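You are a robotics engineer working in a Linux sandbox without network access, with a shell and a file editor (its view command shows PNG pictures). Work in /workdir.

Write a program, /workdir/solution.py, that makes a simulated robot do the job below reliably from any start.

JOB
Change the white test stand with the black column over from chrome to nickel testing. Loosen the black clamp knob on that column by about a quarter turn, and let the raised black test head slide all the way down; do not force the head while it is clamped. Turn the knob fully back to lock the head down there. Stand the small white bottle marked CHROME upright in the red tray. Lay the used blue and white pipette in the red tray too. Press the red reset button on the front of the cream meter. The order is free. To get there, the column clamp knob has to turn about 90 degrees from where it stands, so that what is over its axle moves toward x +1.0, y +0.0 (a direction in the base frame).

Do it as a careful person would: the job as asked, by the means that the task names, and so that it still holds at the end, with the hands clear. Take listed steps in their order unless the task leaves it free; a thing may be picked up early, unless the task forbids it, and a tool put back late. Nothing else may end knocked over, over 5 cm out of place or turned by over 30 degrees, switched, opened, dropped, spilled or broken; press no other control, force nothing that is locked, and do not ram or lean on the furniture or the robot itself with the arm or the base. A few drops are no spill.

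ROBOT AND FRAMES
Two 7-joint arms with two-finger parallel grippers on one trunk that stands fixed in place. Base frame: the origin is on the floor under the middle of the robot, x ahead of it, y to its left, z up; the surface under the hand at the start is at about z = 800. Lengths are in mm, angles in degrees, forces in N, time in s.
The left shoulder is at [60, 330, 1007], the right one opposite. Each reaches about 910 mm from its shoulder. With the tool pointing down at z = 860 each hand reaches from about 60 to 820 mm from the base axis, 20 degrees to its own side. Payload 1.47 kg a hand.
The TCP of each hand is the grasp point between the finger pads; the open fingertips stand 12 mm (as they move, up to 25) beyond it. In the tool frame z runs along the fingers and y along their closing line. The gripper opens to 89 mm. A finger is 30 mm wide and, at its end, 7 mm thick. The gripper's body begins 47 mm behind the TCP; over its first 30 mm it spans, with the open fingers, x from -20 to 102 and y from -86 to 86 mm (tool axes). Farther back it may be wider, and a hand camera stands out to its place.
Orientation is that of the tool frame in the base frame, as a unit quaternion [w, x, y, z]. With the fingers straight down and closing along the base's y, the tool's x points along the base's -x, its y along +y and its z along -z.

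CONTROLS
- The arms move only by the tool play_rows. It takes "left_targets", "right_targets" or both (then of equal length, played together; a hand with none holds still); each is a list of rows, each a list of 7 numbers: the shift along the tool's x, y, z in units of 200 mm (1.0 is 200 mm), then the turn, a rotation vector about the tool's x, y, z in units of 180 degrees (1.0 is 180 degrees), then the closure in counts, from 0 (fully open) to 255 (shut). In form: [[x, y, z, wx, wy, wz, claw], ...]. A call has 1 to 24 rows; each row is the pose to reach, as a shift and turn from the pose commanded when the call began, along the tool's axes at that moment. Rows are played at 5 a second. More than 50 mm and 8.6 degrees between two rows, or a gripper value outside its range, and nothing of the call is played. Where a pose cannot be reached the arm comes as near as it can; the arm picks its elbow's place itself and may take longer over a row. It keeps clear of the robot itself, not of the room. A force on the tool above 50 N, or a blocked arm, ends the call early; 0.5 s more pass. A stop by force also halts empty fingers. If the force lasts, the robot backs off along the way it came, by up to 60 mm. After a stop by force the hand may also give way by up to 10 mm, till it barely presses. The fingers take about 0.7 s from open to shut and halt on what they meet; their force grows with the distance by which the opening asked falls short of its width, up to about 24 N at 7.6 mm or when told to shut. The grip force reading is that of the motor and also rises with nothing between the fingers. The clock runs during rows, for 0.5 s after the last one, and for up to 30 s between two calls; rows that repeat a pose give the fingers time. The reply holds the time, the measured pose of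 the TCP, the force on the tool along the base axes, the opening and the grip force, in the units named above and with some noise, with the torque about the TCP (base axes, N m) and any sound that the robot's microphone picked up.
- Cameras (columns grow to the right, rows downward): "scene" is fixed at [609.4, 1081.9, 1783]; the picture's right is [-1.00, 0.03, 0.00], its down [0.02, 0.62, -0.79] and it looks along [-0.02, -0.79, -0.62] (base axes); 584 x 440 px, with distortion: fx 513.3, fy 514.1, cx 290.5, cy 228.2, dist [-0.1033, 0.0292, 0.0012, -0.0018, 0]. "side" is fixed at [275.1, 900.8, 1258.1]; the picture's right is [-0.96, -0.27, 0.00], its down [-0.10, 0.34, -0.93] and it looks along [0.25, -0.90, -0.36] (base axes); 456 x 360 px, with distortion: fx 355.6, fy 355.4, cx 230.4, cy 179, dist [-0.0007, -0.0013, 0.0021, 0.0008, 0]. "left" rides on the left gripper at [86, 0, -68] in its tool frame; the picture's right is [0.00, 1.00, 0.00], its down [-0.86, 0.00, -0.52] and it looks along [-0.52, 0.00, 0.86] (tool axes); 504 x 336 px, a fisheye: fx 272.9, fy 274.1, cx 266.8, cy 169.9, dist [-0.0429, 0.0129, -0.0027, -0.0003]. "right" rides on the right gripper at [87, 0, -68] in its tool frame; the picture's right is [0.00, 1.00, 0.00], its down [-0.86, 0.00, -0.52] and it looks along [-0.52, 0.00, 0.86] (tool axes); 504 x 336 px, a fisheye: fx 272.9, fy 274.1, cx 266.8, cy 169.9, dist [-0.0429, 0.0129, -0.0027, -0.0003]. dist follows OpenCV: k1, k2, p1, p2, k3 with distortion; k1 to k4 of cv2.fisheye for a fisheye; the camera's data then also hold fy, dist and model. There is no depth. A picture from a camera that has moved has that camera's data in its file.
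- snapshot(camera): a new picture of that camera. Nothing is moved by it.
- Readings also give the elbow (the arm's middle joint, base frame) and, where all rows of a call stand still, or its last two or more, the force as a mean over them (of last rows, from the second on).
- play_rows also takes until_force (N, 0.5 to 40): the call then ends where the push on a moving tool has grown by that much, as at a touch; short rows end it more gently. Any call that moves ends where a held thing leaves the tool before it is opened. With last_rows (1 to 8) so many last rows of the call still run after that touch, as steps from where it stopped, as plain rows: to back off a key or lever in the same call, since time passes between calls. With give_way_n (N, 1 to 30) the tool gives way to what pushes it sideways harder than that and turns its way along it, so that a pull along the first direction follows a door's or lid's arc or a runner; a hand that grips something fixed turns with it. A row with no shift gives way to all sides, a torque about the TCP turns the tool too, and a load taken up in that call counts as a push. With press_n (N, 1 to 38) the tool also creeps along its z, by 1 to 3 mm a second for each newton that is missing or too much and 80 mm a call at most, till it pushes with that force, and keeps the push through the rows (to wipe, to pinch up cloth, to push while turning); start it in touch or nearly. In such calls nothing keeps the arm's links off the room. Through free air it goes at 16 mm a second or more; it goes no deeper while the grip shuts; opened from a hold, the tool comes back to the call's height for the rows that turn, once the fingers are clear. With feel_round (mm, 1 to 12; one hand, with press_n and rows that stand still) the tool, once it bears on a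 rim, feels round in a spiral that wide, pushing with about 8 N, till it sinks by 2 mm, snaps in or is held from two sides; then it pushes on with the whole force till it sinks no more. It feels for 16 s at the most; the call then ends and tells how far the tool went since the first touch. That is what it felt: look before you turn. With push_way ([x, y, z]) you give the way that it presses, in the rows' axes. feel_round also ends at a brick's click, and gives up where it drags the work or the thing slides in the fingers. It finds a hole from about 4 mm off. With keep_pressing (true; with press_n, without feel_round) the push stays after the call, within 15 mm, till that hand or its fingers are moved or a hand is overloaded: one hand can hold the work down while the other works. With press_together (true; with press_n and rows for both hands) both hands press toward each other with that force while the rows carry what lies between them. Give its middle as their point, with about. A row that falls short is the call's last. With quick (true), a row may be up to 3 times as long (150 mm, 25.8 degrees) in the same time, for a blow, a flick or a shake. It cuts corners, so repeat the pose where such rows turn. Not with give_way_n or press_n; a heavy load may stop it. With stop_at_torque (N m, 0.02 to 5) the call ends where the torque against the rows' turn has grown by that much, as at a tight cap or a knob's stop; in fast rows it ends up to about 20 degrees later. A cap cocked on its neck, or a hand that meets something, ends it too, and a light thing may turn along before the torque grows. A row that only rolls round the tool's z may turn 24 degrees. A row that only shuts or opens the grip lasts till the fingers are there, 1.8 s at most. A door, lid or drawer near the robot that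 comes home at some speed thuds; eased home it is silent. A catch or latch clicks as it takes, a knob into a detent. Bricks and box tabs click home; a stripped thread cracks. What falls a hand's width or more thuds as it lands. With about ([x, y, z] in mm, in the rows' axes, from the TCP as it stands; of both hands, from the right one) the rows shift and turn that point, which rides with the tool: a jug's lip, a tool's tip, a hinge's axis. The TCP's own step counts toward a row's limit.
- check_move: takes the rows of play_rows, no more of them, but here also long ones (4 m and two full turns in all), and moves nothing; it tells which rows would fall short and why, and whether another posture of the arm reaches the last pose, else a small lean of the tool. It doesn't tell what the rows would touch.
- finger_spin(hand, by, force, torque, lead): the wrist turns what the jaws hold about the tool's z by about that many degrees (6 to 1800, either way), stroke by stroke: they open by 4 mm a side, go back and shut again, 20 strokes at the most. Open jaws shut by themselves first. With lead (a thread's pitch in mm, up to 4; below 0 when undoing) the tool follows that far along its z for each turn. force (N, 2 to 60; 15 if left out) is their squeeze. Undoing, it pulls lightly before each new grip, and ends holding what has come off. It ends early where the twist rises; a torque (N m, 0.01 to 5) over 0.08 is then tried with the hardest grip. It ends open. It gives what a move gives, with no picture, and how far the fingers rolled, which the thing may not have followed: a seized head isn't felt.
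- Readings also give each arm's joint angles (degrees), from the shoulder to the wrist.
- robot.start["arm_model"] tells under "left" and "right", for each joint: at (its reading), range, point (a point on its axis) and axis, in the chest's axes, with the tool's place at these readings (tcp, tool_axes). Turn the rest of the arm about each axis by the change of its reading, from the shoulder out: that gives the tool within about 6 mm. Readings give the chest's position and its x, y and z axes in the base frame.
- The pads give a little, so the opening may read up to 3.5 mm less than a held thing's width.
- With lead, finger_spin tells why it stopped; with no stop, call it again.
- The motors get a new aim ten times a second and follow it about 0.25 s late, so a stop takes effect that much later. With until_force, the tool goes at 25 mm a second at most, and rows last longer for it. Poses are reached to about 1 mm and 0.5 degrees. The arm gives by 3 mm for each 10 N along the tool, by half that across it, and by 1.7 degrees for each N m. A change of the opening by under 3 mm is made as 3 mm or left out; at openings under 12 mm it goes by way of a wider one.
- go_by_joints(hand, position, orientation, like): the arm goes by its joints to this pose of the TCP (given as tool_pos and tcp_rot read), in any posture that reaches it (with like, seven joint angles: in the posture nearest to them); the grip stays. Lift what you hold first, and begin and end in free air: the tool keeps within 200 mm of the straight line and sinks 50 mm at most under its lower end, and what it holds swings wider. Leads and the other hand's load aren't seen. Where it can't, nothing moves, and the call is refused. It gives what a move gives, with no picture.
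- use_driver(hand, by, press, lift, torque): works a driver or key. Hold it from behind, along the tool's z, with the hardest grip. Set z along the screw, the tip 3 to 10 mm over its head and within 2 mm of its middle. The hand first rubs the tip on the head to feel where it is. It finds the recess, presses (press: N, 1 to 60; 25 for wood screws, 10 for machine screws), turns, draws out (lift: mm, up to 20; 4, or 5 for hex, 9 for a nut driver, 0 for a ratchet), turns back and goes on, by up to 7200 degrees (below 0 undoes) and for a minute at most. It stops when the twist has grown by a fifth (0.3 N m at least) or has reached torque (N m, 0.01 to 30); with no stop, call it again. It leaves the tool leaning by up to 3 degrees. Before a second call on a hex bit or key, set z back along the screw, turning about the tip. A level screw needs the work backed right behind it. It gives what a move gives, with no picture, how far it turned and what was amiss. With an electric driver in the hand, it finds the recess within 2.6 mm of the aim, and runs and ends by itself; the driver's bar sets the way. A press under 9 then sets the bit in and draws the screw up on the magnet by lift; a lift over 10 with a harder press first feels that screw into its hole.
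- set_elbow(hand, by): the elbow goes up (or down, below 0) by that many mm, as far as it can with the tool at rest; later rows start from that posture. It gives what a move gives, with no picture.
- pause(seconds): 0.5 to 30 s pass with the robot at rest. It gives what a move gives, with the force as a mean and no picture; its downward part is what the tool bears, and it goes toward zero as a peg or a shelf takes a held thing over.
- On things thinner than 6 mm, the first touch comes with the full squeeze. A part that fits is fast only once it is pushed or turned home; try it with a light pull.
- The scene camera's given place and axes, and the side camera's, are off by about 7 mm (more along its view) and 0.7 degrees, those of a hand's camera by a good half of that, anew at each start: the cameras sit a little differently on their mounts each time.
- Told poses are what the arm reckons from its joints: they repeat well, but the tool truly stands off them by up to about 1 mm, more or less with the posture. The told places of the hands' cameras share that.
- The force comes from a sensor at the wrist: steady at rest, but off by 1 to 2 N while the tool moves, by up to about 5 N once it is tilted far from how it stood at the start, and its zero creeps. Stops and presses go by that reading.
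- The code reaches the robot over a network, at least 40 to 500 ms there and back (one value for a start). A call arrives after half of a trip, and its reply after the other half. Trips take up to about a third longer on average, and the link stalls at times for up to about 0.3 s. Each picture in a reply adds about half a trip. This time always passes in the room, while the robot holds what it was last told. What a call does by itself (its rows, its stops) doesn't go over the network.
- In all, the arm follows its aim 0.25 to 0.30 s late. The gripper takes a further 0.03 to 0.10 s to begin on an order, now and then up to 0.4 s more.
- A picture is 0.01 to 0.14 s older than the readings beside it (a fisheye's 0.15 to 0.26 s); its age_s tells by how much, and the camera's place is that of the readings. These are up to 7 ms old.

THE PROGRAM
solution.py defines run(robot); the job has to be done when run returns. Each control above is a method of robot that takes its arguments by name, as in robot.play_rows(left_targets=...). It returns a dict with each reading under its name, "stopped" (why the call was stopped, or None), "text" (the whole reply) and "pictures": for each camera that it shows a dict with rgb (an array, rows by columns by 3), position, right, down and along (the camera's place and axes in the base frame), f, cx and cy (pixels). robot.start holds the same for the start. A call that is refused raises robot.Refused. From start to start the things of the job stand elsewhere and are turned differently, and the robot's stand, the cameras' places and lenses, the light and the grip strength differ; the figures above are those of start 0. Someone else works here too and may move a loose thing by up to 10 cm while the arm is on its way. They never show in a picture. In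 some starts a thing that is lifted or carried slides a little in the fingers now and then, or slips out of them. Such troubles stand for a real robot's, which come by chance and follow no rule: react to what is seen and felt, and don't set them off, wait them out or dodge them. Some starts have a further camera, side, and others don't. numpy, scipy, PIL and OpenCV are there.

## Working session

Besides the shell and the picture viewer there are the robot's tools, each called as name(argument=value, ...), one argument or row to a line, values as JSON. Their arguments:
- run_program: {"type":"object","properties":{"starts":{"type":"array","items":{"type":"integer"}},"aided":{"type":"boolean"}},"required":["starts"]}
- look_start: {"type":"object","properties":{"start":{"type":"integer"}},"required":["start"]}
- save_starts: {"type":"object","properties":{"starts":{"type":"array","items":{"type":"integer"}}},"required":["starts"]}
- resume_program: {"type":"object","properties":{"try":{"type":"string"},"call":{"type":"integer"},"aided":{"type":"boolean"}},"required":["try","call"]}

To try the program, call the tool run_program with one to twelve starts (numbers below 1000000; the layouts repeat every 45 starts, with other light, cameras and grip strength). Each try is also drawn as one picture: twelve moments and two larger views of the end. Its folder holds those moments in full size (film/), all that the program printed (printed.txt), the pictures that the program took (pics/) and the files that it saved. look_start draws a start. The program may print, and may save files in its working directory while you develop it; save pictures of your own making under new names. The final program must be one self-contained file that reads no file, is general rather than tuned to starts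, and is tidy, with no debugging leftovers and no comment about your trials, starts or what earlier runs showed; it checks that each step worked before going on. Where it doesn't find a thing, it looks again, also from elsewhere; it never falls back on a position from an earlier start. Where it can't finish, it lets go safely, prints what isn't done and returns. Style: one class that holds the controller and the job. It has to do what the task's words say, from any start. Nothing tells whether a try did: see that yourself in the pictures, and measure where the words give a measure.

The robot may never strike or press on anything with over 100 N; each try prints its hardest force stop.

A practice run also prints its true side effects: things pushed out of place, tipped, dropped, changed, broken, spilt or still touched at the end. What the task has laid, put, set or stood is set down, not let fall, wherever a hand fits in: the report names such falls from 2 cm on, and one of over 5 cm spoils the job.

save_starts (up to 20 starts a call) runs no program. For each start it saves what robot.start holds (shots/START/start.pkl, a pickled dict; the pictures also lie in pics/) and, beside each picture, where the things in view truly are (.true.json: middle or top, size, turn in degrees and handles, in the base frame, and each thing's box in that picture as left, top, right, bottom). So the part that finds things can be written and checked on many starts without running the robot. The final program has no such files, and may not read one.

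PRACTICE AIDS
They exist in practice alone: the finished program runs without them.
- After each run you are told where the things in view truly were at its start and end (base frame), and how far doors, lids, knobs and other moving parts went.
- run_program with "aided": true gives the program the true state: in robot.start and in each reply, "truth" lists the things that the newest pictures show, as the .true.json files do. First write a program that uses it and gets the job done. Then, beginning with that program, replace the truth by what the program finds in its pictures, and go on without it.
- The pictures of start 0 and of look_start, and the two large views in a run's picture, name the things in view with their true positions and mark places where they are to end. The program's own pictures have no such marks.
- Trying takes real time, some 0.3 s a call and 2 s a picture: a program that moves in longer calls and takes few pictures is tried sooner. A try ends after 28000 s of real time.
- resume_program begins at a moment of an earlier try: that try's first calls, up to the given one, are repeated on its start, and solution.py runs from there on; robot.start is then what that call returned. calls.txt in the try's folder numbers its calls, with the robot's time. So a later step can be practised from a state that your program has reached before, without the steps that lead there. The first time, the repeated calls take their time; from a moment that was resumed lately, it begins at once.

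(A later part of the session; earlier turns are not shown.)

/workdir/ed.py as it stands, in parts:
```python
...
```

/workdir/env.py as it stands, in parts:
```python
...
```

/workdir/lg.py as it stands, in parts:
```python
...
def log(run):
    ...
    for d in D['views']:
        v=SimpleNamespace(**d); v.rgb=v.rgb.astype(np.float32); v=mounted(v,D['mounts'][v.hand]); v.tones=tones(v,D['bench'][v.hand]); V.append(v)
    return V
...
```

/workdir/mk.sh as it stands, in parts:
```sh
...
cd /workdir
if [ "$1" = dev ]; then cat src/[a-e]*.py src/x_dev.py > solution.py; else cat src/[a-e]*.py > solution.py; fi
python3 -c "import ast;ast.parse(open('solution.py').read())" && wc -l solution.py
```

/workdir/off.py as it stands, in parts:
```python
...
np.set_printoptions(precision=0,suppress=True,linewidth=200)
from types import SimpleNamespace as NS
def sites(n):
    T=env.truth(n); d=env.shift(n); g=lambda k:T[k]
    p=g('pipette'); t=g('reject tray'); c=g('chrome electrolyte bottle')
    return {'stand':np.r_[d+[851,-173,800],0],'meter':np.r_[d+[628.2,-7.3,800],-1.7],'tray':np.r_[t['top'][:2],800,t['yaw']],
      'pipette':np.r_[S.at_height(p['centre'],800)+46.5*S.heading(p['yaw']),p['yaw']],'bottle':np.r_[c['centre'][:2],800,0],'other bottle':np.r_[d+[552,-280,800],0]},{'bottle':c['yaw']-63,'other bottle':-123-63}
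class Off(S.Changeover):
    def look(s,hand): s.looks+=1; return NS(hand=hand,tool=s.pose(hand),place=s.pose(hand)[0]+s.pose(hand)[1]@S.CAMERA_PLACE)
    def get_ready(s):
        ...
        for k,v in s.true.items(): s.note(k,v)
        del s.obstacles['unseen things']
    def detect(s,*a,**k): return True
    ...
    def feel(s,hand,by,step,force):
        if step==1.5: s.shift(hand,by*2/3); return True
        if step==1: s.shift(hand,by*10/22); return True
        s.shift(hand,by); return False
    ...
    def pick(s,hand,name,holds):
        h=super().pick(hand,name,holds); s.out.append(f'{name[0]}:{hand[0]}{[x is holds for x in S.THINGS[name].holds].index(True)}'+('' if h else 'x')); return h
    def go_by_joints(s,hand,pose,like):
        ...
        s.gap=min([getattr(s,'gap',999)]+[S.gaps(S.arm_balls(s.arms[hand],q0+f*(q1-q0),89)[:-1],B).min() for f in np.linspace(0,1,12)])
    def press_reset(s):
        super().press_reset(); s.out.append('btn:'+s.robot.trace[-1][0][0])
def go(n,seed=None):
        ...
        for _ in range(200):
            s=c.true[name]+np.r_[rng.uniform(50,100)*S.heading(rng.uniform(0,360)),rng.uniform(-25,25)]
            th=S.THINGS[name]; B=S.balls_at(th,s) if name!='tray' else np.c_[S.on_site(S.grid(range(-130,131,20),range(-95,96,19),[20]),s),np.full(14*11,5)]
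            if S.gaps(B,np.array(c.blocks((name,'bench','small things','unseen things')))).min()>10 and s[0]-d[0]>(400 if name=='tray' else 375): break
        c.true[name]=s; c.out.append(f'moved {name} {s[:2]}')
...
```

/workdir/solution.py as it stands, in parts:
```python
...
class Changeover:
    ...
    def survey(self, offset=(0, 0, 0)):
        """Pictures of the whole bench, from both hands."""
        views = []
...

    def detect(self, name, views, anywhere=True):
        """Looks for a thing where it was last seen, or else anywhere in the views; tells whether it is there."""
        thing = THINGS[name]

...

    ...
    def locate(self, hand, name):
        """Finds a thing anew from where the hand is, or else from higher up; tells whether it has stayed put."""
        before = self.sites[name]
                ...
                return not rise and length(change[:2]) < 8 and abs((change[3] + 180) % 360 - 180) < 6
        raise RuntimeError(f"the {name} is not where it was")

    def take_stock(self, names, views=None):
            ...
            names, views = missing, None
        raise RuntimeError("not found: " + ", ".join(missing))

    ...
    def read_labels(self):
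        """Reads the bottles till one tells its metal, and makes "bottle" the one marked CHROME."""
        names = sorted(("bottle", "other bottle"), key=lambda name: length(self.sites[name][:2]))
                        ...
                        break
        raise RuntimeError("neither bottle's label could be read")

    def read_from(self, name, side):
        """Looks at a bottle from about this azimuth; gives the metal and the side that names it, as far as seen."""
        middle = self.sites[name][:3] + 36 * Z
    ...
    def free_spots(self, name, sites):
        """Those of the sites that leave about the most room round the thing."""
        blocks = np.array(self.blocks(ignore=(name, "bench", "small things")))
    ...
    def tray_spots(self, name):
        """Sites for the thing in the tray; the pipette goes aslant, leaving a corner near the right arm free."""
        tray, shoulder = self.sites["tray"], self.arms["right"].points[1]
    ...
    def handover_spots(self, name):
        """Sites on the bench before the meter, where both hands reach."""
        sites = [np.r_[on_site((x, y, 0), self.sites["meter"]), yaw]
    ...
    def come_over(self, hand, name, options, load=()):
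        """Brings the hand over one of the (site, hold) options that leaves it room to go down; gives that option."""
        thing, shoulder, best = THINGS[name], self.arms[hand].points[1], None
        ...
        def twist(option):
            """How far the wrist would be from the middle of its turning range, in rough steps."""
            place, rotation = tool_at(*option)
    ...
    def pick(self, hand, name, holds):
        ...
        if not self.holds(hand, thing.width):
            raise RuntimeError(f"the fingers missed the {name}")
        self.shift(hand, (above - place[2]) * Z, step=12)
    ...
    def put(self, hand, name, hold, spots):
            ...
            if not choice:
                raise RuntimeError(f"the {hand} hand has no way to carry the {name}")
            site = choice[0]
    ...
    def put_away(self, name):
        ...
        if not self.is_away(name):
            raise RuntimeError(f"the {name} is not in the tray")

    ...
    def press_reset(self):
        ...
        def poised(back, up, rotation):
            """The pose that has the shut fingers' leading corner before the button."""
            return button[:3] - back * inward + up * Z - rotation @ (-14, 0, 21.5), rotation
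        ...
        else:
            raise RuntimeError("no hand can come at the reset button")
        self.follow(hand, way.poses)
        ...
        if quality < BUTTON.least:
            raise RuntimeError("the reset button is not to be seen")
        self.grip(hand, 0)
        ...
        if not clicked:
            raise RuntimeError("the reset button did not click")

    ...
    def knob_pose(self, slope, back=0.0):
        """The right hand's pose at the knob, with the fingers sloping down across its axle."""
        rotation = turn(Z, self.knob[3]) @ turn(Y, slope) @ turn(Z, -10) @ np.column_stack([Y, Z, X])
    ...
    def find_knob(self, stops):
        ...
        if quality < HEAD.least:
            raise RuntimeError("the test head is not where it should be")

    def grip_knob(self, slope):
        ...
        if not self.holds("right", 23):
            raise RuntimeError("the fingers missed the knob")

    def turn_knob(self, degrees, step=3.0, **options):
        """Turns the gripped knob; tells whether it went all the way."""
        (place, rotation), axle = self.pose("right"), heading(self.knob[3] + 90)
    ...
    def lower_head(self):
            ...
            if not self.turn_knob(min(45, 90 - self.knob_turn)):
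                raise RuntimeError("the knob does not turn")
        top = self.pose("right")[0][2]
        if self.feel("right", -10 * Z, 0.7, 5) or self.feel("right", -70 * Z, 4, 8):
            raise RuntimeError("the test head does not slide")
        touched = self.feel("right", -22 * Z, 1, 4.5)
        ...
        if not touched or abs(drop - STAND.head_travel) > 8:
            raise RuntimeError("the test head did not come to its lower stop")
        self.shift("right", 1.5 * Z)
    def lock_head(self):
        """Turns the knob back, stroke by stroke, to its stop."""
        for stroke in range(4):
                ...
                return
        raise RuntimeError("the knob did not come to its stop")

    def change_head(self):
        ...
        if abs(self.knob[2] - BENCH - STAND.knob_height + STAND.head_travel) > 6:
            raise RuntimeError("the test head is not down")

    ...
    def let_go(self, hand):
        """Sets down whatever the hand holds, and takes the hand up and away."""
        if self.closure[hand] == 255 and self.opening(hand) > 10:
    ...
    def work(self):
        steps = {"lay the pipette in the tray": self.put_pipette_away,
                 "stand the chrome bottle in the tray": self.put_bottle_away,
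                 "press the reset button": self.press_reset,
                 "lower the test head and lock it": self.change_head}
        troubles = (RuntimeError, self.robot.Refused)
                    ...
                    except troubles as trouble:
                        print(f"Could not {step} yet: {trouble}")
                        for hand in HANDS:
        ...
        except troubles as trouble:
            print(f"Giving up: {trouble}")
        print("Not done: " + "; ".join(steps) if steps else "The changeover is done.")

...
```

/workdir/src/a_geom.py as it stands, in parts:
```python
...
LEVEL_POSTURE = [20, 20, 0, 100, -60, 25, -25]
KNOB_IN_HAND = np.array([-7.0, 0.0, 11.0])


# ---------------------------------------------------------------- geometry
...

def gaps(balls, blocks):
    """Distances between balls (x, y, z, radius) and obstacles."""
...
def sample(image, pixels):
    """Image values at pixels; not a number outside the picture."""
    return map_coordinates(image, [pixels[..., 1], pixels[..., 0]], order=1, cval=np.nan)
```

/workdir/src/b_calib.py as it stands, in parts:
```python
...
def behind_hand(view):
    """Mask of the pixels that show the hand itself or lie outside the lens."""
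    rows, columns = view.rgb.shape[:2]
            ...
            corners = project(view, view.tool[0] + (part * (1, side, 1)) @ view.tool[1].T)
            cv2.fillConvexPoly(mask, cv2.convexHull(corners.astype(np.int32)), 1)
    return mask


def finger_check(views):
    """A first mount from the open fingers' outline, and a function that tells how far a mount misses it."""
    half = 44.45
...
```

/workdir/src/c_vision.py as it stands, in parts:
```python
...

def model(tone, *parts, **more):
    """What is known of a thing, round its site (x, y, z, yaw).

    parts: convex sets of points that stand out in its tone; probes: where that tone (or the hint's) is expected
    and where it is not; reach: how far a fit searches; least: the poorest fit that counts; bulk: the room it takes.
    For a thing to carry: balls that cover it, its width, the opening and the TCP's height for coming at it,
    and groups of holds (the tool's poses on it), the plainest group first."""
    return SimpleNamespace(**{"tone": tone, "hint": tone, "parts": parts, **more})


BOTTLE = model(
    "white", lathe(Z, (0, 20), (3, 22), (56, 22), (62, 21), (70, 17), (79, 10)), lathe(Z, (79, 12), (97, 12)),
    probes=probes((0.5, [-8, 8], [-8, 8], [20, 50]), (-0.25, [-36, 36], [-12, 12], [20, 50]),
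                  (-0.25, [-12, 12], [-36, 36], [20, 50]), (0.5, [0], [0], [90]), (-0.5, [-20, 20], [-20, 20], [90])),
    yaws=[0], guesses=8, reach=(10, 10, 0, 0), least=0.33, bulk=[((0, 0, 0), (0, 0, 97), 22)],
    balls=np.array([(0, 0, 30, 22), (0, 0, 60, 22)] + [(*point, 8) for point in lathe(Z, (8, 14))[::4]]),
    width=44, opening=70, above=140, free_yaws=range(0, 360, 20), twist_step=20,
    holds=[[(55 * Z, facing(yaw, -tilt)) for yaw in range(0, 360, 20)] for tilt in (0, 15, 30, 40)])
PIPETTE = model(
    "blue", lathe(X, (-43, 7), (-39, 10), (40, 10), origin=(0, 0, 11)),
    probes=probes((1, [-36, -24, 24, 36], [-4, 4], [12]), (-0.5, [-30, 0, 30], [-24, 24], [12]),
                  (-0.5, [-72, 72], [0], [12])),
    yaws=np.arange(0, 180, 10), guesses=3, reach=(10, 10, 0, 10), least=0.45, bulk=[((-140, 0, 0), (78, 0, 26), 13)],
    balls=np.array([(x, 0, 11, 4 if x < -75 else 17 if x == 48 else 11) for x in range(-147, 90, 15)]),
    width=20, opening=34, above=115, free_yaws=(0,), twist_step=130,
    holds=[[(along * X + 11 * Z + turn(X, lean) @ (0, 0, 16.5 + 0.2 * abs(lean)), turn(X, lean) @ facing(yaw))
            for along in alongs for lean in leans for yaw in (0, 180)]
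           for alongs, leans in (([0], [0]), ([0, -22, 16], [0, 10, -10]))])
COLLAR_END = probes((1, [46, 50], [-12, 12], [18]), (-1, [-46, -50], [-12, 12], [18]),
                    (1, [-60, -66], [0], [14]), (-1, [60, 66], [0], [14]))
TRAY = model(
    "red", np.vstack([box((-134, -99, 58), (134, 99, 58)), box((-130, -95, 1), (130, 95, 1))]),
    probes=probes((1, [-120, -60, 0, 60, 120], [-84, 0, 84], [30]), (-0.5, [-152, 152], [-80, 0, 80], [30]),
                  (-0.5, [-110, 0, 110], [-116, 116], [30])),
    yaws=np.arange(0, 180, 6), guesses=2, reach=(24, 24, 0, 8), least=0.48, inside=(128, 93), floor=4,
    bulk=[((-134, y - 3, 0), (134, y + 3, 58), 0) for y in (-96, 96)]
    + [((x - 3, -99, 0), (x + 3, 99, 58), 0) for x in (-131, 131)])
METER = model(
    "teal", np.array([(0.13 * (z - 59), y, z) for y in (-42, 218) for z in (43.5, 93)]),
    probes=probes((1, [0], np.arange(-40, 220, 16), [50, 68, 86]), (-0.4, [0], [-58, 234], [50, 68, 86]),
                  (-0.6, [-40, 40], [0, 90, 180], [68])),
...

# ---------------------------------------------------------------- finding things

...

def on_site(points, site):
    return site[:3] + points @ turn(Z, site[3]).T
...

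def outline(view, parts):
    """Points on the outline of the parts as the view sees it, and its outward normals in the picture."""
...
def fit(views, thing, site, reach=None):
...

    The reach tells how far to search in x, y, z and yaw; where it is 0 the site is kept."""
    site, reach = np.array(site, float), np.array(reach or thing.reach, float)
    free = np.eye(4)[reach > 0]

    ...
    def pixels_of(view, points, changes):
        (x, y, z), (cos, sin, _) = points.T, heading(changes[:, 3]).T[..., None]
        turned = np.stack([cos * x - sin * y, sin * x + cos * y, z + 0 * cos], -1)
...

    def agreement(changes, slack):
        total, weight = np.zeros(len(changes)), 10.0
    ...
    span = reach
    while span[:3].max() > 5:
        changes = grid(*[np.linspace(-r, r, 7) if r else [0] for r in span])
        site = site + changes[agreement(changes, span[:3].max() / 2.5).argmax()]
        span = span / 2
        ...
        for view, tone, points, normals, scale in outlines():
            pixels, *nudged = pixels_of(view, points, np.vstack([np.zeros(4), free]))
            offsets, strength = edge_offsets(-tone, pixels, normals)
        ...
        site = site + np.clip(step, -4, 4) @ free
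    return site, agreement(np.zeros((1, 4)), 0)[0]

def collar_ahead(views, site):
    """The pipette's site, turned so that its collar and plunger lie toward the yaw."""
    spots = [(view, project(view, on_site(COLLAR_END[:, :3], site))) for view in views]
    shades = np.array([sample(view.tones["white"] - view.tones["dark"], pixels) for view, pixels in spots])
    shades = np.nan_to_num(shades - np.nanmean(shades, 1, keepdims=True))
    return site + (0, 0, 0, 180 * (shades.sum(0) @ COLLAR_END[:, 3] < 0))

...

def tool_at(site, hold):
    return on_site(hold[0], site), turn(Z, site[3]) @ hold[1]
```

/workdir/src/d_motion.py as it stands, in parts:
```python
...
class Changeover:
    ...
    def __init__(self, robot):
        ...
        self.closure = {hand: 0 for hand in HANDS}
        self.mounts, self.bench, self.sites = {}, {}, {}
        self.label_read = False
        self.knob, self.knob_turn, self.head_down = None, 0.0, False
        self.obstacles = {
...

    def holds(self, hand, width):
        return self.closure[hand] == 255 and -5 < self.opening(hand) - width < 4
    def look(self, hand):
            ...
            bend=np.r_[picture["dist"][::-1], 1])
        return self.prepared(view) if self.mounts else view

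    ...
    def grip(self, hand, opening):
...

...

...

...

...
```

```bash
cd /workdir && cat > ov.py <<'E'
from lg import *
def overlay(v,thing,site,k=1.4,col=(0,255,0),im=None,gamma=1):
    im=bgr(v,k,gamma) if im is None else im
    p,n=outline(v,[on_site(q,np.array(site,float)) for q in thing.parts]); return dots(im,v,p,k,col)
E
python3 - <<'E'
from ov import *
V=log(47); W=log(50); U=log(54)
ims=[overlay(V[10],TRAY,[415,190,800,90]),overlay(V[11],TRAY,[415,190,800,90]),overlay(W[10],TRAY,[400,219,800,88]),overlay(U[14],TRAY,[365,190,800,90])]
cv2.imwrite('v/a.png',tile(ims,2))
E
```

```text
(no output)
```

View /workdir/v/a.png

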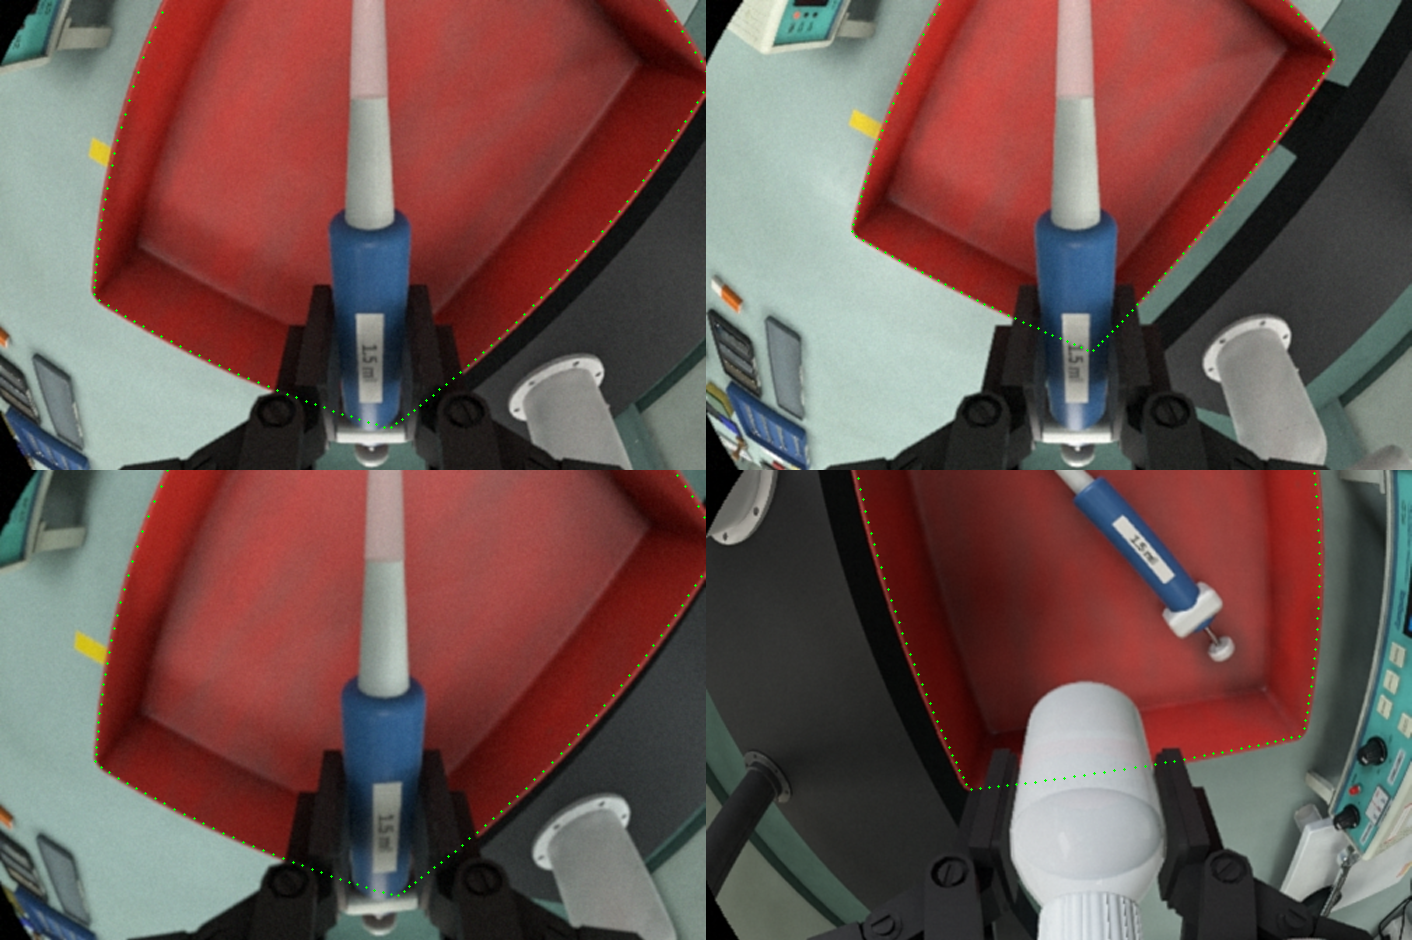

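```bash
cd /workdir && export OMP_NUM_THREADS=1 OPENBLAS_NUM_THREADS=1 && cat > t1.py <<'E'
from ov import *
data=[]
for s in (47,48,49,50,51,53,54,55):
    V=log(s); t=env.truth(s%45)['reject tray']; site=np.r_[t['top'][:2],800,t['yaw']]
    data.append((site,[v for v in V if 'head' not in v.tag and 'read' not in v.tag]))
dims=np.array([134,99,58.]); S=[d[0].copy() for d in data]
for it in range(5):
    rows=[]
    for k,(site,V) in enumerate(data):
        for v in V:
            part=np.vstack([box((-dims[0],-dims[1],dims[2]),dims),box((-130,-95,1),(130,95,1))])
            p,n=outline(v,[on_site(part,S[k])]); loc=(p-S[k][:3])@turn(Z,S[k][3]); px=project(v,p)
            o,st=edge_offsets(-v.tones['red'],px,n); ok=(st>.4)&(np.abs(loc[:,2]-dims[2])<.5)&np.isfinite(sample(v.tones['red'],px))
            if ok.sum(): rows.append((k,v,loc[ok]/dims,n[ok],px[ok]+n[ok]*o[ok,None]))
    def res(x):
        return np.concatenate([np.sum((project(v,on_site(l*x[:3],S[k]+np.r_[x[4+3*k:6+3*k],0,x[6+3*k]]))-e)*n,1)+x[3] for k,v,l,n,e in rows]+[x[4:]*.5])
    r=least_squares(res,np.r_[dims,0,np.zeros(3*len(S))],loss='soft_l1',f_scale=.4); dims=r.x[:3]
    for k in range(len(S)): S[k]+=np.r_[r.x[4+3*k:6+3*k],0,r.x[6+3*k]]
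    print(dims,r.x[3],np.median(np.abs(r.fun)),len(r.fun))
print(np.array(S)-[d[0] for d in data])
E
python3 t1.py
```

```text
[134.9 100.   59.4] -0.41716234901678545 0.3194194023405269 6088
[134.6 100.   59.8] -0.4756998840251274 0.38171238363991833 6459
[134.7 100.   59.8] -0.4944376617208817 0.38819510364027165 6463
[134.7 100.   59.8] -0.4965258396214625 0.38825521328022716 6464
[134.7 100.   59.8] -0.49660969446016684 0.3882353483852977 6464
[[ 0.1 -0.5  0.  -0.1]
 [-0.5 -0.   0.  -0. ]
 [ 0.  -0.5  0.   0.4]
 [-0.4 -0.7  0.  -0. ]
 [ 0.4 -0.   0.  -0.5]
 [-0.4 -0.3  0.   0.3]
 [ 0.2 -0.9  0.   0. ]
 [-0.4  0.7  0.  -0.1]]
```

```bash
cd /workdir && python3 - <<'E'
import env,numpy as np
np.set_printoptions(precision=0,suppress=True)
R=[]
for n in range(45):
    T=env.truth(n); d=env.shift(n); c=np.array(T['chrome electrolyte bottle']['centre'][:2])-d[:2]
    R.append((min(np.hypot(*(c-b)) for b in ([540,-384],[535,-446])),n,c))
for r in sorted(R,key=lambda r:r[0])[:14]: print('%.0f'%r[0],r[1],r[2],end=' | ')
print(); T=env.truth(0); print(list(T)); print(T.get('water beaker'))
E
for s in 47 48 49 50 51 53 54 55; do echo -n "$s: "; grep 'play feel . 20 ' runs/015_start$s/events.txt | sed 's/.*\[\(.*\)\] F.*w \([0-9.]*\).*/\1 w\2/' | awk '{printf "%s %s | ", $3,$4}'; echo; done
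```

```text
100 31 [ 561. -543.] | 104 41 [ 557. -548.] | 105 7 [ 498. -544.] | 108 33 [ 440. -497.] | 111 6 [ 645. -428.] | 112 8 [ 633. -500.] | 113 39 [ 637. -495.] | 113 26 [ 544. -559.] | 119 37 [ 422. -373.] | 122 2 [ 449. -532.] | 122 4 [ 632. -520.] | 122 15 [ 429. -333.] | 124 14 [ 652. -487.] | 125 30 [ 413. -420.] | 
['column clamp knob', 'test head', 'chrome electrolyte bottle', 'reject tray', 'pipette', 'bottle cap', 'nickel electrolyte bottle', 'balance knob', 'test cell', 'end point knob', 'right tilt foot']
None
47: 938.5 w20.7 | 888.5 w20.7 | 838.5 w20.7 | 834.4 w | 858.9 w | 
48: 831.5 w | 858.5 w | 
49: 830.9 w | 858.8 w | 
50: 939. w20.7 | 888.1 w20.7 | 838.7 w20.7 | 833.6 w | 963.7 w44.1 | 914.3 w43.5 | 864.4 w43.5 | 860.1 w | 
51: 864.7 w | 834.4 w | 
53: 832.3 w | 858.4 w | 
54: 834. w | 859.9 w | 
55: 833.5 w | 898.2 w | 859.2 w | 
```

```bash
cd /workdir && export OMP_NUM_THREADS=1 OPENBLAS_NUM_THREADS=1 && python3 - <<'E'
from ed import *
sub(V,"box((-134, -99, 58), (134, 99, 58))","box((-135, -100, 60), (135, 100, 60))")
sub(V,"""    bulk=[((-134, y - 3, 0), (134, y + 3, 58), 0) for y in (-96, 96)]
    + [((x - 3, -99, 0), (x + 3, 99, 58), 0) for x in (-131, 131)])""","""    bulk=[((-135, y - 3, 0), (135, y + 3, 60), 0) for y in (-97, 97)]
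    + [((x - 3, -100, 0), (x + 3, 100, 60), 0) for x in (-132, 132)])""")
sub(V,"""    shades = np.nan_to_num(shades - np.nanmean(shades, 1, keepdims=True))
    return site + (0, 0, 0, 180 * (shades.sum(0) @ COLLAR_END[:, 3] < 0))""","""    lighter_ahead = np.nansum(shades[:, :len(COLLAR_END)] - shades[:, len(COLLAR_END):]) > 0
    return site if lighter_ahead else site + (0, 0, 0, 180)""")
sub(V,"""    spots = [(view, project(view, on_site(COLLAR_END[:, :3], site))) for view in views]
    shades = np.array([sample(view.tones["white"] - view.tones["dark"], pixels) for view, pixels in spots])
""","""    spots = on_site(np.vstack([COLLAR_END, COLLAR_END * (-1, 1, 1)]), site)
    shades = np.array([sample(view.tones["white"] - view.tones["dark"], project(view, spots)) for view in views])
""")
sub(V,"COLLAR_END = probes(","COLLAR_END = np.vstack([grid([46, 50], [-12, 12], [18]), grid([-60, -66], [-1, 1], [14])])\n",end="TRAY = model(")
E
cat > t2.py <<'E'
from ov import *
for s in (47,48,49,50,51,53,54,55):
    V=log(s); t=env.truth(s%45)['reject tray']; site=np.r_[t['top'][:2],800,t['yaw']]; o=[]
    for v in V:
        if 'put/locate' in v.tag and v.opening<50 and abs(v.opening-33.6)>3 and v.tool[0][2]<960:
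            f,q=fit([v],TRAY,site); o.append('%s %.2f'%((f-site)[[0,1,3]],q))
    f,q=fit(V[:9],TRAY,site); print(s,(f-site)[[0,1,3]],'%.2f'%q,'|',' '.join(o[:2]+o[-1:]))
    o=[]
    for v in V[9:]:
        if 'pipette' in v.tag and 'locate' in v.tag and abs(v.opening-33.6)<3:
            p=v.sites['pipette']; f,q=fit([v],PIPETTE,p); o.append('%.2f %s'%(q,collar_ahead([v],f)[3]==f[3]))
    print('   ',o)
E
python3 t2.py
```

```text
47 [-0.7 -0.4 -0. ] 0.71 | [-0.9 -0.7 -0.5] 0.74 [-1.1 -0.4 -0.5] 0.74 [ 0.8  1.2 -0.5] 0.66
    ['0.69 True']
48 [-1.4 -0.2  0.1] 0.70 | [-1.7  0.4 -0. ] 0.59 [ 0.1  0.8 -0.1] 0.73 [ 0.1  0.8 -0.1] 0.73
    ['0.71 True', '0.73 True']
49 [-0.9 -0.7  0.4] 0.79 | [-0.1 -0.6  0.7] 0.73 [-0.3 -1.7  0.8] 0.70 [ 0.2 -2.8  0.3] 0.63
    ['0.72 True', '0.68 True']
50 [-1.6 -0.2  0.1] 0.66 | [-1.7 -1.3 -0.5] 0.73 [-1.7 -1.4 -0.4] 0.74 [-0.6 -2.2  0.1] 0.47
    ['0.65 True']
51 [ 0.1 -0.3 -0.5] 0.84 | [ 0.5 -0.6 -0.5] 0.79 [-0.1  0.3 -0.8] 0.78 [-1.   0.  -0.8] 0.78
    ['0.71 True', '0.70 True', '0.72 True']
53 [-0.2 -0.5  0.4] 0.77 | [ 0.4 -0.3  0.6] 0.77 [-1.6 -1.   0.2] 0.68 [-1.6 -1.   0.2] 0.68
    ['0.70 True', '0.77 True']
54 [-0.3  0.   0.1] 0.70 | [ 0.   0.  -0.1] 0.75 [-2.1  0.2 -0.2] 0.51 [-2.1  0.2 -0.2] 0.51
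    ['0.64 True', '0.76 True']
55 [-1.3 -1.  -0.2] 0.76 | [-0.2 -0.8  0.3] 0.69 [-0.1  2.1 -0.2] 0.63 [ 0.3  2.2 -0.1] 0.60
    ['0.73 True', '0.66 True']
```

```bash
cd /workdir && cp -r src src_v1 && python3 - <<'E'
from ed import *
# geometry
sub(G,"def gaps(balls, blocks):",'''def ball_blocks(balls, margin=0.0):
    return [block((0, 0, -r), (0, 0, r), middle, rounding=r + margin) for *middle, r in balls]


def gaps(balls, blocks):''')
sub(G,"KNOB_IN_HAND = np.array([-7.0, 0.0, 11.0])\n","KNOB_IN_HAND = np.array([-7.0, 0.0, 11.0])\nCARRYING_HEIGHT = BENCH + 86\n")
sub(G,"order=1, cval=np.nan)\n\n","order=1, cval=np.nan)\n\n\n")
sub(C,'''"""Mask of the pixels that show the hand itself or lie outside the lens."""''','''"""Mask of the pixels that show the hand and its load, or lie outside the lens."""''')
sub(C,"""            cv2.fillConvexPoly(mask, cv2.convexHull(corners.astype(np.int32)), 1)
""","""            cv2.fillConvexPoly(mask, cv2.convexHull(corners.astype(np.int32)), 1)
    for *middle, radius in view.load:
        place = view.tool[0] + view.tool[1] @ middle
        size = view.focal[0] * (radius + 5) / length(place - view.place)
        cv2.circle(mask, project(view, place).astype(int).tolist(), int(size), 1, -1)
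""")
s=open(V).read()
i=s.index("def model("); j=s.index("# ---------------------------------------------------------------- finding things")
s=s[:i]+'''def model(tone, *parts, **more):
    """What is known of a thing, round its site (x, y, z, yaw, pitch).

    parts: convex sets of points that stand out in its tone; probes: where that tone (or the hint's) is expected
    and where it is not; rests: the heights and pitches that it may rest at; reach: how far a fit searches;
    least: the poorest fit that counts; sure: a fit that needs no further search; bulk: the room it takes.
    For a thing to carry: balls that cover it, the widths it may be gripped at, the opening for coming at it,
    how it may slide in the fingers, and groups of holds (the tool's poses on it), the plainest group first."""
    return SimpleNamespace(**{"tone": tone, "hint": tone, "parts": parts, "rests": [(0, 0)], "balls": (), **more})


def variant(thing, **changes):
    return SimpleNamespace(**{**vars(thing), **changes})


BOTTLE = model(
    "white", lathe(Z, (0, 20), (3, 22), (56, 22), (62, 21), (70, 17), (79, 10)), lathe(Z, (79, 12), (97, 12)),
    probes=probes((0.5, [-8, 8], [-8, 8], [20, 50]), (-0.25, [-36, 36], [-12, 12], [20, 50]),
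                  (-0.25, [-12, 12], [-36, 36], [20, 50]),
                  (0.5, [0], [0], [90]), (-0.5, [-20, 20], [-20, 20], [90])),
    yaws=[0], guesses=8, reach=(10, 10, 0, 0, 0), least=0.33, sure=0.33,
    balls=np.array([(0, 0, 24, 22), (0, 0, 56, 22), (0, 0, 85, 12)]
                   + [(*point, 8) for point in lathe(Z, (8, 14))[::4]]),
    widths=(20, 48), opening=70, slide=(3, 3, 44, 0, 0), free_yaws=range(0, 360, 20), twist_step=20,
    holds=[[(55 * Z, facing(yaw, -tilt)) for yaw in range(0, 360, 20)] for tilt in (0, 15, 30, 40)])
FALLEN_BOTTLE = variant(
    BOTTLE, probes=probes((1, [10, 30, 50], [-12, 12], [2]), (-0.8, [10, 30, 50], [-36, 36], [2]),
                          (0.5, [88], [0], [2]), (-0.5, [88], [-24, 24], [2]), (-0.4, [-16, 112], [0], [2])),
    rests=[(22, 90)], yaws=np.arange(0, 360, 10), guesses=6, reach=(10, 10, 0, 10, 0), least=0.4, sure=0.4,
    holds=[[(np.array([-7, 0, 48]), facing(0, tilt) @ turn(Z, roll))]
           for tilt, roll in ((55, 180), (35, 0), (65, 180), (45, 0))])
PIPETTE = model(
    "blue", lathe(X, (-43, 7), (-39, 10), (40, 10), origin=(0, 0, 11)),
    probes=probes((1, [-36, -24, 24, 36], [-4, 4], [12]), (-0.5, [-30, 0, 30], [-24, 24], [12]),
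                  (-0.5, [-72, 72], [0], [12])),
    yaws=np.arange(0, 180, 10), guesses=3, reach=(10, 10, 0, 10, 0), least=0.45, sure=0.55,
    balls=np.array([(x, 0, 11, 4 if x < -75 else 17 if x == 48 else 11) for x in range(-147, 90, 15)]),
    widths=(16, 25), opening=34, slide=(4, 4, 4, 0, 12), free_yaws=(0,), twist_step=130,
    holds=[[(along * X + 11 * Z + turn(X, lean) @ (0, 0, 16.5 + 0.2 * abs(lean)), turn(X, lean) @ facing(yaw))
            for along in alongs for lean in leans for yaw in (0, 180)]
           for alongs, leans in (([0], [0]), ([0, -22, 16], [0, 10, -10]))])
PROPPED_PIPETTE = variant(PIPETTE, rests=[(z, 0) for z in (12, 28, 44, 60)], reach=(10, 10, 12, 10, 24))
COLLAR_END = np.vstack([grid([46, 50], [-12, 12], [18]), grid([-60, -66], [-1, 1], [14])])
TRAY = model(
    "red", np.vstack([box((-135, -100, 60), (135, 100, 60)), box((-130, -95, 1), (130, 95, 1))]),
    probes=probes((1, [-120, -60, 0, 60, 120], [-84, 0, 84], [30]), (-0.5, [-152, 152], [-80, 0, 80], [30]),
                  (-0.5, [-110, 0, 110], [-116, 116], [30])),
    yaws=np.arange(0, 180, 6), guesses=3, reach=(24, 24, 0, 8, 0), least=0.55, sure=0.8, slack=3.0,
    inside=(128, 93), floor=4,
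    bulk=[((-135, y - 3, 0), (135, y + 3, 60)) for y in (-97, 97)]
    + [((x - 3, -100, 0), (x + 3, 100, 60)) for x in (-132, 132)])
METER = model(
    "teal", np.array([(0.13 * (z - 59), y, z) for y in (-42, 218) for z in (43.5, 93)]),
    probes=probes((1, [0], np.arange(-40, 220, 16), [50, 68, 86]), (-0.4, [0], [-58, 234], [50, 68, 86]),
                  (-0.6, [-40, 40], [0, 90, 180], [68])),
    yaws=np.arange(-20, 21, 4), guesses=3, reach=(14, 14, 0, 5, 0), least=0.28, sure=0.4,
    bulk=[((-10, -55, 0), (255, 232, 76)), ((-2, -55, 0), (255, 232, 104))])
BUTTON = model("red", lathe(X, (0, 3.7), (4, 3.7)), reach=(0, 8, 8, 0, 0), least=0.25, on_meter=(-7, 0, 60.2))
# The stand's site is on the bench under its knob.  Its bulk is its plate, the spanner
# on it, its head and the tall press that stands beside it.
STAND = model(
    "white", box((-235, -140, 26), (20, 94, 36)), hint="dark",
    probes=probes((1, [0], [-31], [87, 147, 207, 267]), (-0.5, [0], [-55, -7], [87, 147, 267]),
                  (1, [-140, -110], [-104, -76], [207]), (-1, [-125], [-140, -28], [207]), (-0.5, [0], [20], [207])),
    yaws=[-12, 0, 12], guesses=2, reach=(48, 48, 0, 14, 0), least=0.3, sure=0.42, knob_heights=(207, 115),
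    bulk=[((-239, -146, 0), (24, 94, 38)), ((-191, -176, 0), (-136, 84, 65)),
          ((-186, -116, 45), (24, 9, 295)), ((-496, -696, 0), (49, -468, 760))])
HEAD = model(
    "dark", lathe(Y, (-4.5, 10), (2.5, 10)), box((-19.5, -50, -22), (18.5, -14, 18.5)),
    lathe(Z, (-75, 6.5), (85, 6.5), origin=(0, -31, 0)), box((-120, -56, -8), (0, -53, 9)),
    lathe(Y, (-115, 31), (-66, 31), origin=(-125.5, 0, 21)), reach=(12, 12, 12, 4, 0), least=0.55)
# Each thing as it should stand, then as it may have fallen.
THINGS = {"stand": [STAND], "meter": [METER], "tray": [TRAY], "pipette": [PIPETTE, PROPPED_PIPETTE],
          "other bottle": [BOTTLE], "bottle": [BOTTLE, FALLEN_BOTTLE]}


'''+s[j:]
s=s.replace('''{"tone": tone, "hint": tone, "parts": parts, "rests": [(0, 0)], "balls": (), **more})''','''{
        "tone": tone, "hint": tone, "parts": parts, "rests": [(0, 0)], "slack": 0.0, "balls": (), **more})''')
open(V,'w').write(s)
sub(V,"def on_site(points, site):",'''def site_at(place, yaw=0.0, pitch=0.0):
    return np.r_[place, yaw, pitch].astype(float)


def attitude(site):
    return turn(Z, site[3]) @ turn(Y, site[4])


def on_site(points, site):
    return site[:3] + points @ attitude(site).T


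def likely_sites(views, thing):
    """The sites over the bench where the thing's probes meet its tone best."""
    cell = 4.0
    xs, ys = np.arange(60, 1060, cell), np.arange(-760, 800, cell)
    ways, layers = [(z, yaw, pitch) for z, pitch in thing.rests for yaw in thing.yaws], {}
    for height in {z + probe[2] for z, _ in thing.rests for probe in thing.probes}:
        spots = grid(xs, ys, [BENCH + height])
        seen = np.array([sample(view.tones[thing.hint], project(view, spots)) for view in views])
        votes = np.maximum(np.isfinite(seen).sum(0), min(len(views), 2))
        layers[height] = (np.nansum(seen, 0) / votes).reshape(len(xs), len(ys)).astype(np.float32)
    scores = np.zeros((len(ways), len(xs), len(ys)), np.float32)
    for score, (z, yaw, _) in zip(scores, ways):
        for x, y, height, weight in thing.probes:
            score += weight * np.roll(layers[z + height], np.rint(turn(Z, yaw)[:2, :2] @ (x, y) / -cell).astype(int), (0, 1))
    scores[:, (xs < 230) | (xs > 930)] = scores[:, :, (ys < -640) | (ys > 660)] = -9
    sites = []
    for _ in range(thing.guesses):
        k, i, j = np.unravel_index(scores.argmax(), scores.shape)
        sites.append(site_at((xs[i], ys[j], BENCH + ways[k][0]), *ways[k][1:]))
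        alike = [abs(np.sin(np.radians(yaw - ways[k][1]))) < 0.3 for _, yaw, _ in ways]
        scores[np.logical_and.outer(alike, np.hypot(xs[:, None] - xs[i], ys - ys[j]) < 36)] = -9
    return sites


''',end="def outline(")
sub(V,"The reach tells how far to search in x, y, z and yaw; where it is 0 the site is kept.","The reach tells how far to search in each of the site's numbers; where it is 0 that number is kept.")
sub(V,"free = np.eye(4)[reach > 0]","free = np.eye(5)[reach > 0]")
sub(V,"        (x, y, z), (cos, sin, _) = points.T,",'''        turns = Rotation.from_rotvec(changes[:, 3:] @ [Z, heading(site[3] + 90)], degrees=True).as_matrix()
        return project(view, points @ turns.swapaxes(1, 2) + (site + changes)[:, None, :3])

''',end="    def agreement(")
sub(V,"    while span[:3].max() > 5:","""    while span.max() > 5:
        changes = grid(*[np.linspace(-r, r, 7 if len(free) < 5 else 5) if r else [0] for r in span])
""",end="        site = site + changes[")
sub(V,"np.vstack([np.zeros(4), free])","np.vstack([np.zeros(5), free])")
sub(V,"agreement(np.zeros((1, 4)), 0)[0]","agreement(np.zeros((1, 5)), thing.slack)[0]")
sub(V,"    return site if lighter_ahead else site + (0, 0, 0, 180)","    return site if lighter_ahead else site_at(on_site((0, 0, 0), site), site[3] + 180, -site[4])")
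s=open(V).read().replace("site_at(on_site((0, 0, 0), site), site[3] + 180","site_at(site[:3], site[3] + 180"); i=s.index("def tool_at(")
s=s[:i]+'''def tool_at(site, hold):
    return on_site(hold[0], site), attitude(site) @ hold[1]


def held_site(pose, hold):
    """The site of a thing that the tool holds at this pose."""
    axes = pose[1] @ hold[1].T
    return site_at(pose[0] - axes @ hold[0], azimuth(axes[:, 1]) - 90, np.degrees(np.arctan2(-axes[2, 0], axes[2, 2])))


def hold_on(site, pose):
    return (pose[0] - site[:3]) @ attitude(site), attitude(site).T @ pose[1]


def alike(site, other):
    return length((site - other)[:3]) < 8 and np.abs(((site - other)[3:] + 180) % 360 - 180).max() < 6

'''
s=s.replace("alike = [abs","parallel = [abs").replace("outer(alike,","outer(parallel,")
open(V,'w').write(s)

# motion
sub(M,"        self.mounts, self.bench, self.sites = {}, {}, {}\n","""        self.load = {hand: () for hand in HANDS}
        self.mounts, self.bench, self.sites, self.things = {}, {}, {}, {}
        self.tries = Counter()
""")
sub(G,"from types import SimpleNamespace","from collections import Counter\nfrom types import SimpleNamespace")
sub(M,"self.knob, self.knob_turn, self.head_down = None, 0.0, False","self.knob, self.knob_turn = None, 0.0")
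sub(M,"    def holds(self, hand, width):",'''    def holds(self, hand, widths):
        return self.closure[hand] == 255 and widths[0] < self.opening(hand) < widths[1]

    def look(self, hand, load=()):
        picture = self.robot.snapshot(camera=hand)["pictures"][hand]
        view = SimpleNamespace(
            hand=hand, tool=self.pose(hand), opening=self.opening(hand), load=load,
            rgb=picture["rgb"].astype(np.float32), bend=np.r_[picture["dist"][::-1], 1],
            focal=np.array([picture["f"], picture["fy"]]), centre=np.array([picture["cx"], picture["cy"]]))
''',end="        return self.prepared(view) if")
sub(M,"            self.closure[hand] = closure\n","            self.closure[hand], self.load[hand] = closure, ()\n")
sub(M,"opening=OPEN, load=(), ignore=(), enough=0.0):","opening=OPEN, ignore=(), enough=0.0):")
sub(M,"        blocks = np.array(self.blocks(ignore) + [","""        blocks = np.array(self.blocks(ignore) + ball_blocks(arm_balls(self.arms[other], self.joints(other), OPEN), 15))

""",end="        def room_at")
sub(M,"arm_balls(arm, joints, opening, load), blocks)","arm_balls(arm, joints, opening, self.load[hand]), blocks)")
sub(M,"""start, tilts = self.pose(hand), not len(options.get("load", ()))""","""start, tilts = self.pose(hand), not len(self.load[hand])""")
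E
cat > src/e_job.py <<'E'

    # ------------------------------------------------------------ finding

    def note(self, name, site, thing=None):
        thing = thing or THINGS[name][0]
        if name == "other bottle" and name in self.sites and not alike(site, self.sites[name]):
            self.label_read = False
        self.sites[name], self.things[name] = site, thing
        self.obstacles[name] = (ball_blocks(balls_at(thing, site)) if len(thing.balls) else
                                [block(low, high, site[:3], site[3]) for low, high in thing.bulk])

    def in_tray(self, points, margin=0.0):
        tray = self.sites["tray"]
        return (np.abs((points - tray[:3]) @ attitude(tray))[..., :2] < np.add(TRAY.inside, margin)).all()

    def survey(self, offset=(0, 0, 0)):
        """Pictures of the whole bench, from both hands."""
        views = []
        for hand, ahead, below in (("left", [(150, 10)], (150, 420)), ("right", [(-350, -25), (-50, 0)], (-60, -340))):
            self.set_out(hand)
            for pose in ([(np.array([330, y, 1180]), facing(yaw, 8)) for y, yaw in ahead]
                         + [looking_down((480, y, 1200)) for y in below]):
                self.travel(hand, shifted(pose, offset))
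                views.append(self.look(hand))
        return views

    def detect(self, name, views, anywhere=True):
        """Looks for a thing where it was last seen, or else anywhere in the views; tells whether it is there."""
        others = self.blocks(ignore=set(self.obstacles) - ({"stand", "meter", "bottle", "other bottle"} - {name}))

        def fitted(thing, site):
            if len(thing.balls):
                if not thing.reach[2]:
                    floor = BENCH + TRAY.floor * self.in_tray(site[:3])
                    site = site_at(at_height(site, floor + thing.rests[0][0]), *site[3:])
                if gaps(np.array([[*on_site(20 * Z, site), 0]]), np.array(others)).min() < 12:
                    return 0.0, site, thing
            site, quality = fit(views, thing, site)
            return quality, site, thing

        quality, site, thing = fitted(self.things[name], self.sites[name]) if name in self.sites else (0, None, None)
        for shape in THINGS[name] if anywhere else ():
            if not thing or quality < thing.sure:
                quality, site, thing = max(
                    [(quality, site, thing)] + [fitted(shape, guess) for guess in likely_sites(views, shape)],
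                    key=lambda found: found[0])
        if not thing or quality < (thing.least if anywhere else thing.sure):
            return False
        self.note(name, collar_ahead(views, site) if name == "pipette" else site, thing)
        return True

    def locate(self, hand, name):
        """Finds a thing anew from where the hand is, or else from higher up; tells whether it has stayed put."""
        before, start = self.sites[name], self.pose(hand)
        for height in (0, 1020, 1110):
            if height:
                way = self.plan(hand, [(at_height(start[0], height), start[1])], ignore=self.obstacles)
                if not way:
                    break
                self.follow(hand, way.poses)
            if self.detect(name, [self.look(hand, self.load[hand])], anywhere=height > 0):
                if height and alike(self.sites[name], before):
                    self.move(hand, start, step=15)
                return alike(self.sites[name], before)
        raise RuntimeError(f"the {name} is not where it was")

    def take_stock(self, names, views=None):
        """Finds these things, looking again from other places for any that does not show; gives those not found."""
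        for offset in ((0, 0, 0), (-40, 40, 20), (10, -30, -40)):
            views = views or self.survey(offset)
            missing = []
            for name in names:
                if missing and missing[0] in ("stand", "meter", "tray") or not self.detect(name, views):
                    missing.append(name)
            names, views = missing, None
            if not missing:
                break
        return names

    def get_ready(self):
        views = [self.look(hand) for hand in HANDS]
        for hand in HANDS:
            self.move(hand, self.swung_to(hand, np.array([270, 250 * SIDE[hand], 1180])))
        views += self.survey()
        self.mounts = calibrate(views)
        self.bench = {hand: bench_colour([mounted(view, self.mounts[hand]) for view in views if view.hand == hand])
                      for hand in HANDS}
        missing = self.take_stock(list(THINGS), [self.prepared(view) for view in views])
        if missing:
            raise RuntimeError("not found: " + ", ".join(missing))
        del self.obstacles["unseen things"]

    def read_labels(self):
        """Reads the bottles till one tells its metal, and makes "bottle" the one marked CHROME."""
        names = sorted(("bottle", "other bottle"), key=lambda name: length(self.sites[name][:2]))
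        for first_side in (180, 115, 245, 55, 305, 0, 150, 210):
            for name in names:
                side = first_side
                for _ in range(2):
                    metal, side = self.read_from(name, side)
                    if metal:
                        if (metal == "chrome") != (name == "bottle"):
                            for name, site in zip(names, [self.sites[name] for name in names[::-1]]):
                                self.note(name, site)
                        self.label_read = True
                        return
                    if side is None:
                        break
        raise RuntimeError("neither bottle's label could be read")

    def read_from(self, name, side):
        """Looks at a bottle from about this azimuth; gives the metal and the side that names it, as far as seen."""
        middle = self.sites[name][:3] + 36 * Z
        hand = "right" if middle[1] < 100 else "left"
        self.set_out(hand)
        self.grip(hand, OPEN)
        for aside, roll, slope in grid((0, 20, -20), (0, 30, -30), (42, 52)):
            away = turn(Z, side + aside) @ turn(Y, -slope) @ X
            way = self.route(hand, aiming(middle + 155 * away, -away, roll), heights=(1020,), enough=6)
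            if way:
                back = way.poses[-2::-1] + [self.pose(hand)]
                self.follow(hand, way.poses)
                view = self.look(hand)
                self.follow(hand, back)
                if not self.detect(name, [view], anywhere=False):
                    raise RuntimeError(f"the {name} is not where it was")
                return read_label(view, self.sites[name])
        return None, None

    # ------------------------------------------------------------ carrying

    def free_spots(self, name, sites):
        """Those of the sites that leave about the most room round the thing."""
        blocks = np.array(self.blocks(ignore=(name, "bench", "small things")))
        rooms = np.array([gaps(balls_at(THINGS[name][0], site), blocks).min() for site in sites])
        return [site for site, room in zip(sites, rooms) if room > max(5, min(rooms.max(), 28) - 4)]

    def tray_spots(self, name):
        """Sites for the thing in the tray; the pipette goes aslant, leaving a corner near the right arm free."""
        tray, shoulder = self.sites["tray"], self.arms["right"].points[1]
        if name == "pipette":
            sites = [site_at(on_site(31.5 * heading(yaw) + (0, aside, TRAY.floor), tray), tray[3] + yaw)
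                     for yaw in (32, -32, 148, -148, 0, 180) for aside in (0, -30, 30)]
            return sorted(self.free_spots(name, sites),
                          key=lambda site: abs(heading(site[3]) @ (tray[:3] - shoulder)))
        sites = [site_at(on_site(point, tray)) for point in grid(range(-80, 81, 10), range(-48, 49, 8), [TRAY.floor])]
        return sorted(self.free_spots(name, sites), key=lambda site: length(site[:3] - shoulder))[:3]

    def bench_spots(self, name):
        """Sites on the bench before the meter, where both hands reach."""
        sites = [site_at(on_site((x, y, 0), self.sites["meter"]), yaw)
                 for x, y in grid((-170, -130), range(-200, 101, 25))
                 for yaw in ((90, 270, 0, 180) if name == "pipette" else (0,))]
        sites = [site for site in sites if not self.in_tray(site[:3], 10)]
        return sorted(self.free_spots(name, sites), key=lambda site: abs(site[1]))[:4]

    def come_over(self, hand, name, options):
        """Brings the hand over one of the (site, hold) options that leaves it room to go down; gives that option."""
        thing, shoulder, best = self.things[name], self.arms[hand].points[1], None
        aside = (name, "bench", "small things")
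        blocks = np.array(self.blocks(aside))
        level = self.pose(hand)[0][2]
        carrying = {"ignore": (name,), "heights": level + np.array([0, 60, 140])} if len(self.load[hand]) else {}

        def twist(option):
            """How far the wrist would be from the middle of its turning range, in rough steps."""
            place, rotation = tool_at(*option)
            return abs((azimuth(rotation[:, 0]) - azimuth(place - shoulder) + 180) % 360 - 180) // thing.twist_step

        for site, hold in sorted(options, key=twist):
            pose = tool_at(site, hold)
            above = shifted(pose, (CARRYING_HEIGHT - BENCH) * Z)
            low, high = (hand_balls(stop, thing.opening) for stop in (pose, above))
            room = gaps(np.vstack([low, high]), blocks).min()
            if room < (best[0] + 2 if best else 3) or min(low[:, 2] - low[:, 3]) < BENCH or not self.in_reach(hand, pose):
                continue
            way = self.route(hand, above, opening=thing.opening, **carrying)
            down = way and self.plan(hand, [pose], way, thing.opening, ignore=aside, enough=3)
            if down and (not best or down.room > best[0]):
                best = down.room, way, site, hold
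            if best and best[0] > 14:
                break
        if best:
            self.follow(hand, best[1].poses)
        return best and best[2:]

    def close_in(self, hand, name, hold):
        """Lowers the open fingers round the thing, looking before each stage; tells whether it stayed put."""
        above = self.pose(hand)
        for height in (55, 25, 0):
            if not self.locate(hand, name):
                break
            place, rotation = tool_at(self.sites[name], hold)
            if height == 55:
                self.move(hand, (at_height(place, above[0][2] - 10), rotation))
            if self.feel(hand, place + height * Z - self.pose(hand)[0], 4, 4):
                self.move(hand, above, step=15)
                self.locate(hand, name)
                return False
        else:
            if self.locate(hand, name):
                return True
        self.shift(hand, max(0, above[0][2] - self.pose(hand)[0][2]) * Z, step=15)
        return False

    def pick(self, hand, name, holds):
        """Grips the thing; gives the hold, or None where there is no room for any of them."""
        thing = self.things[name]
        self.set_out(hand)
        self.grip(hand, thing.opening)
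        for _ in range(3):
            choice = self.come_over(hand, name, [(self.sites[name], hold) for hold in holds])
            if not choice:
                return None
            if self.close_in(hand, name, choice[1]):
                self.grip(hand, 0)
                if not self.holds(hand, thing.widths):
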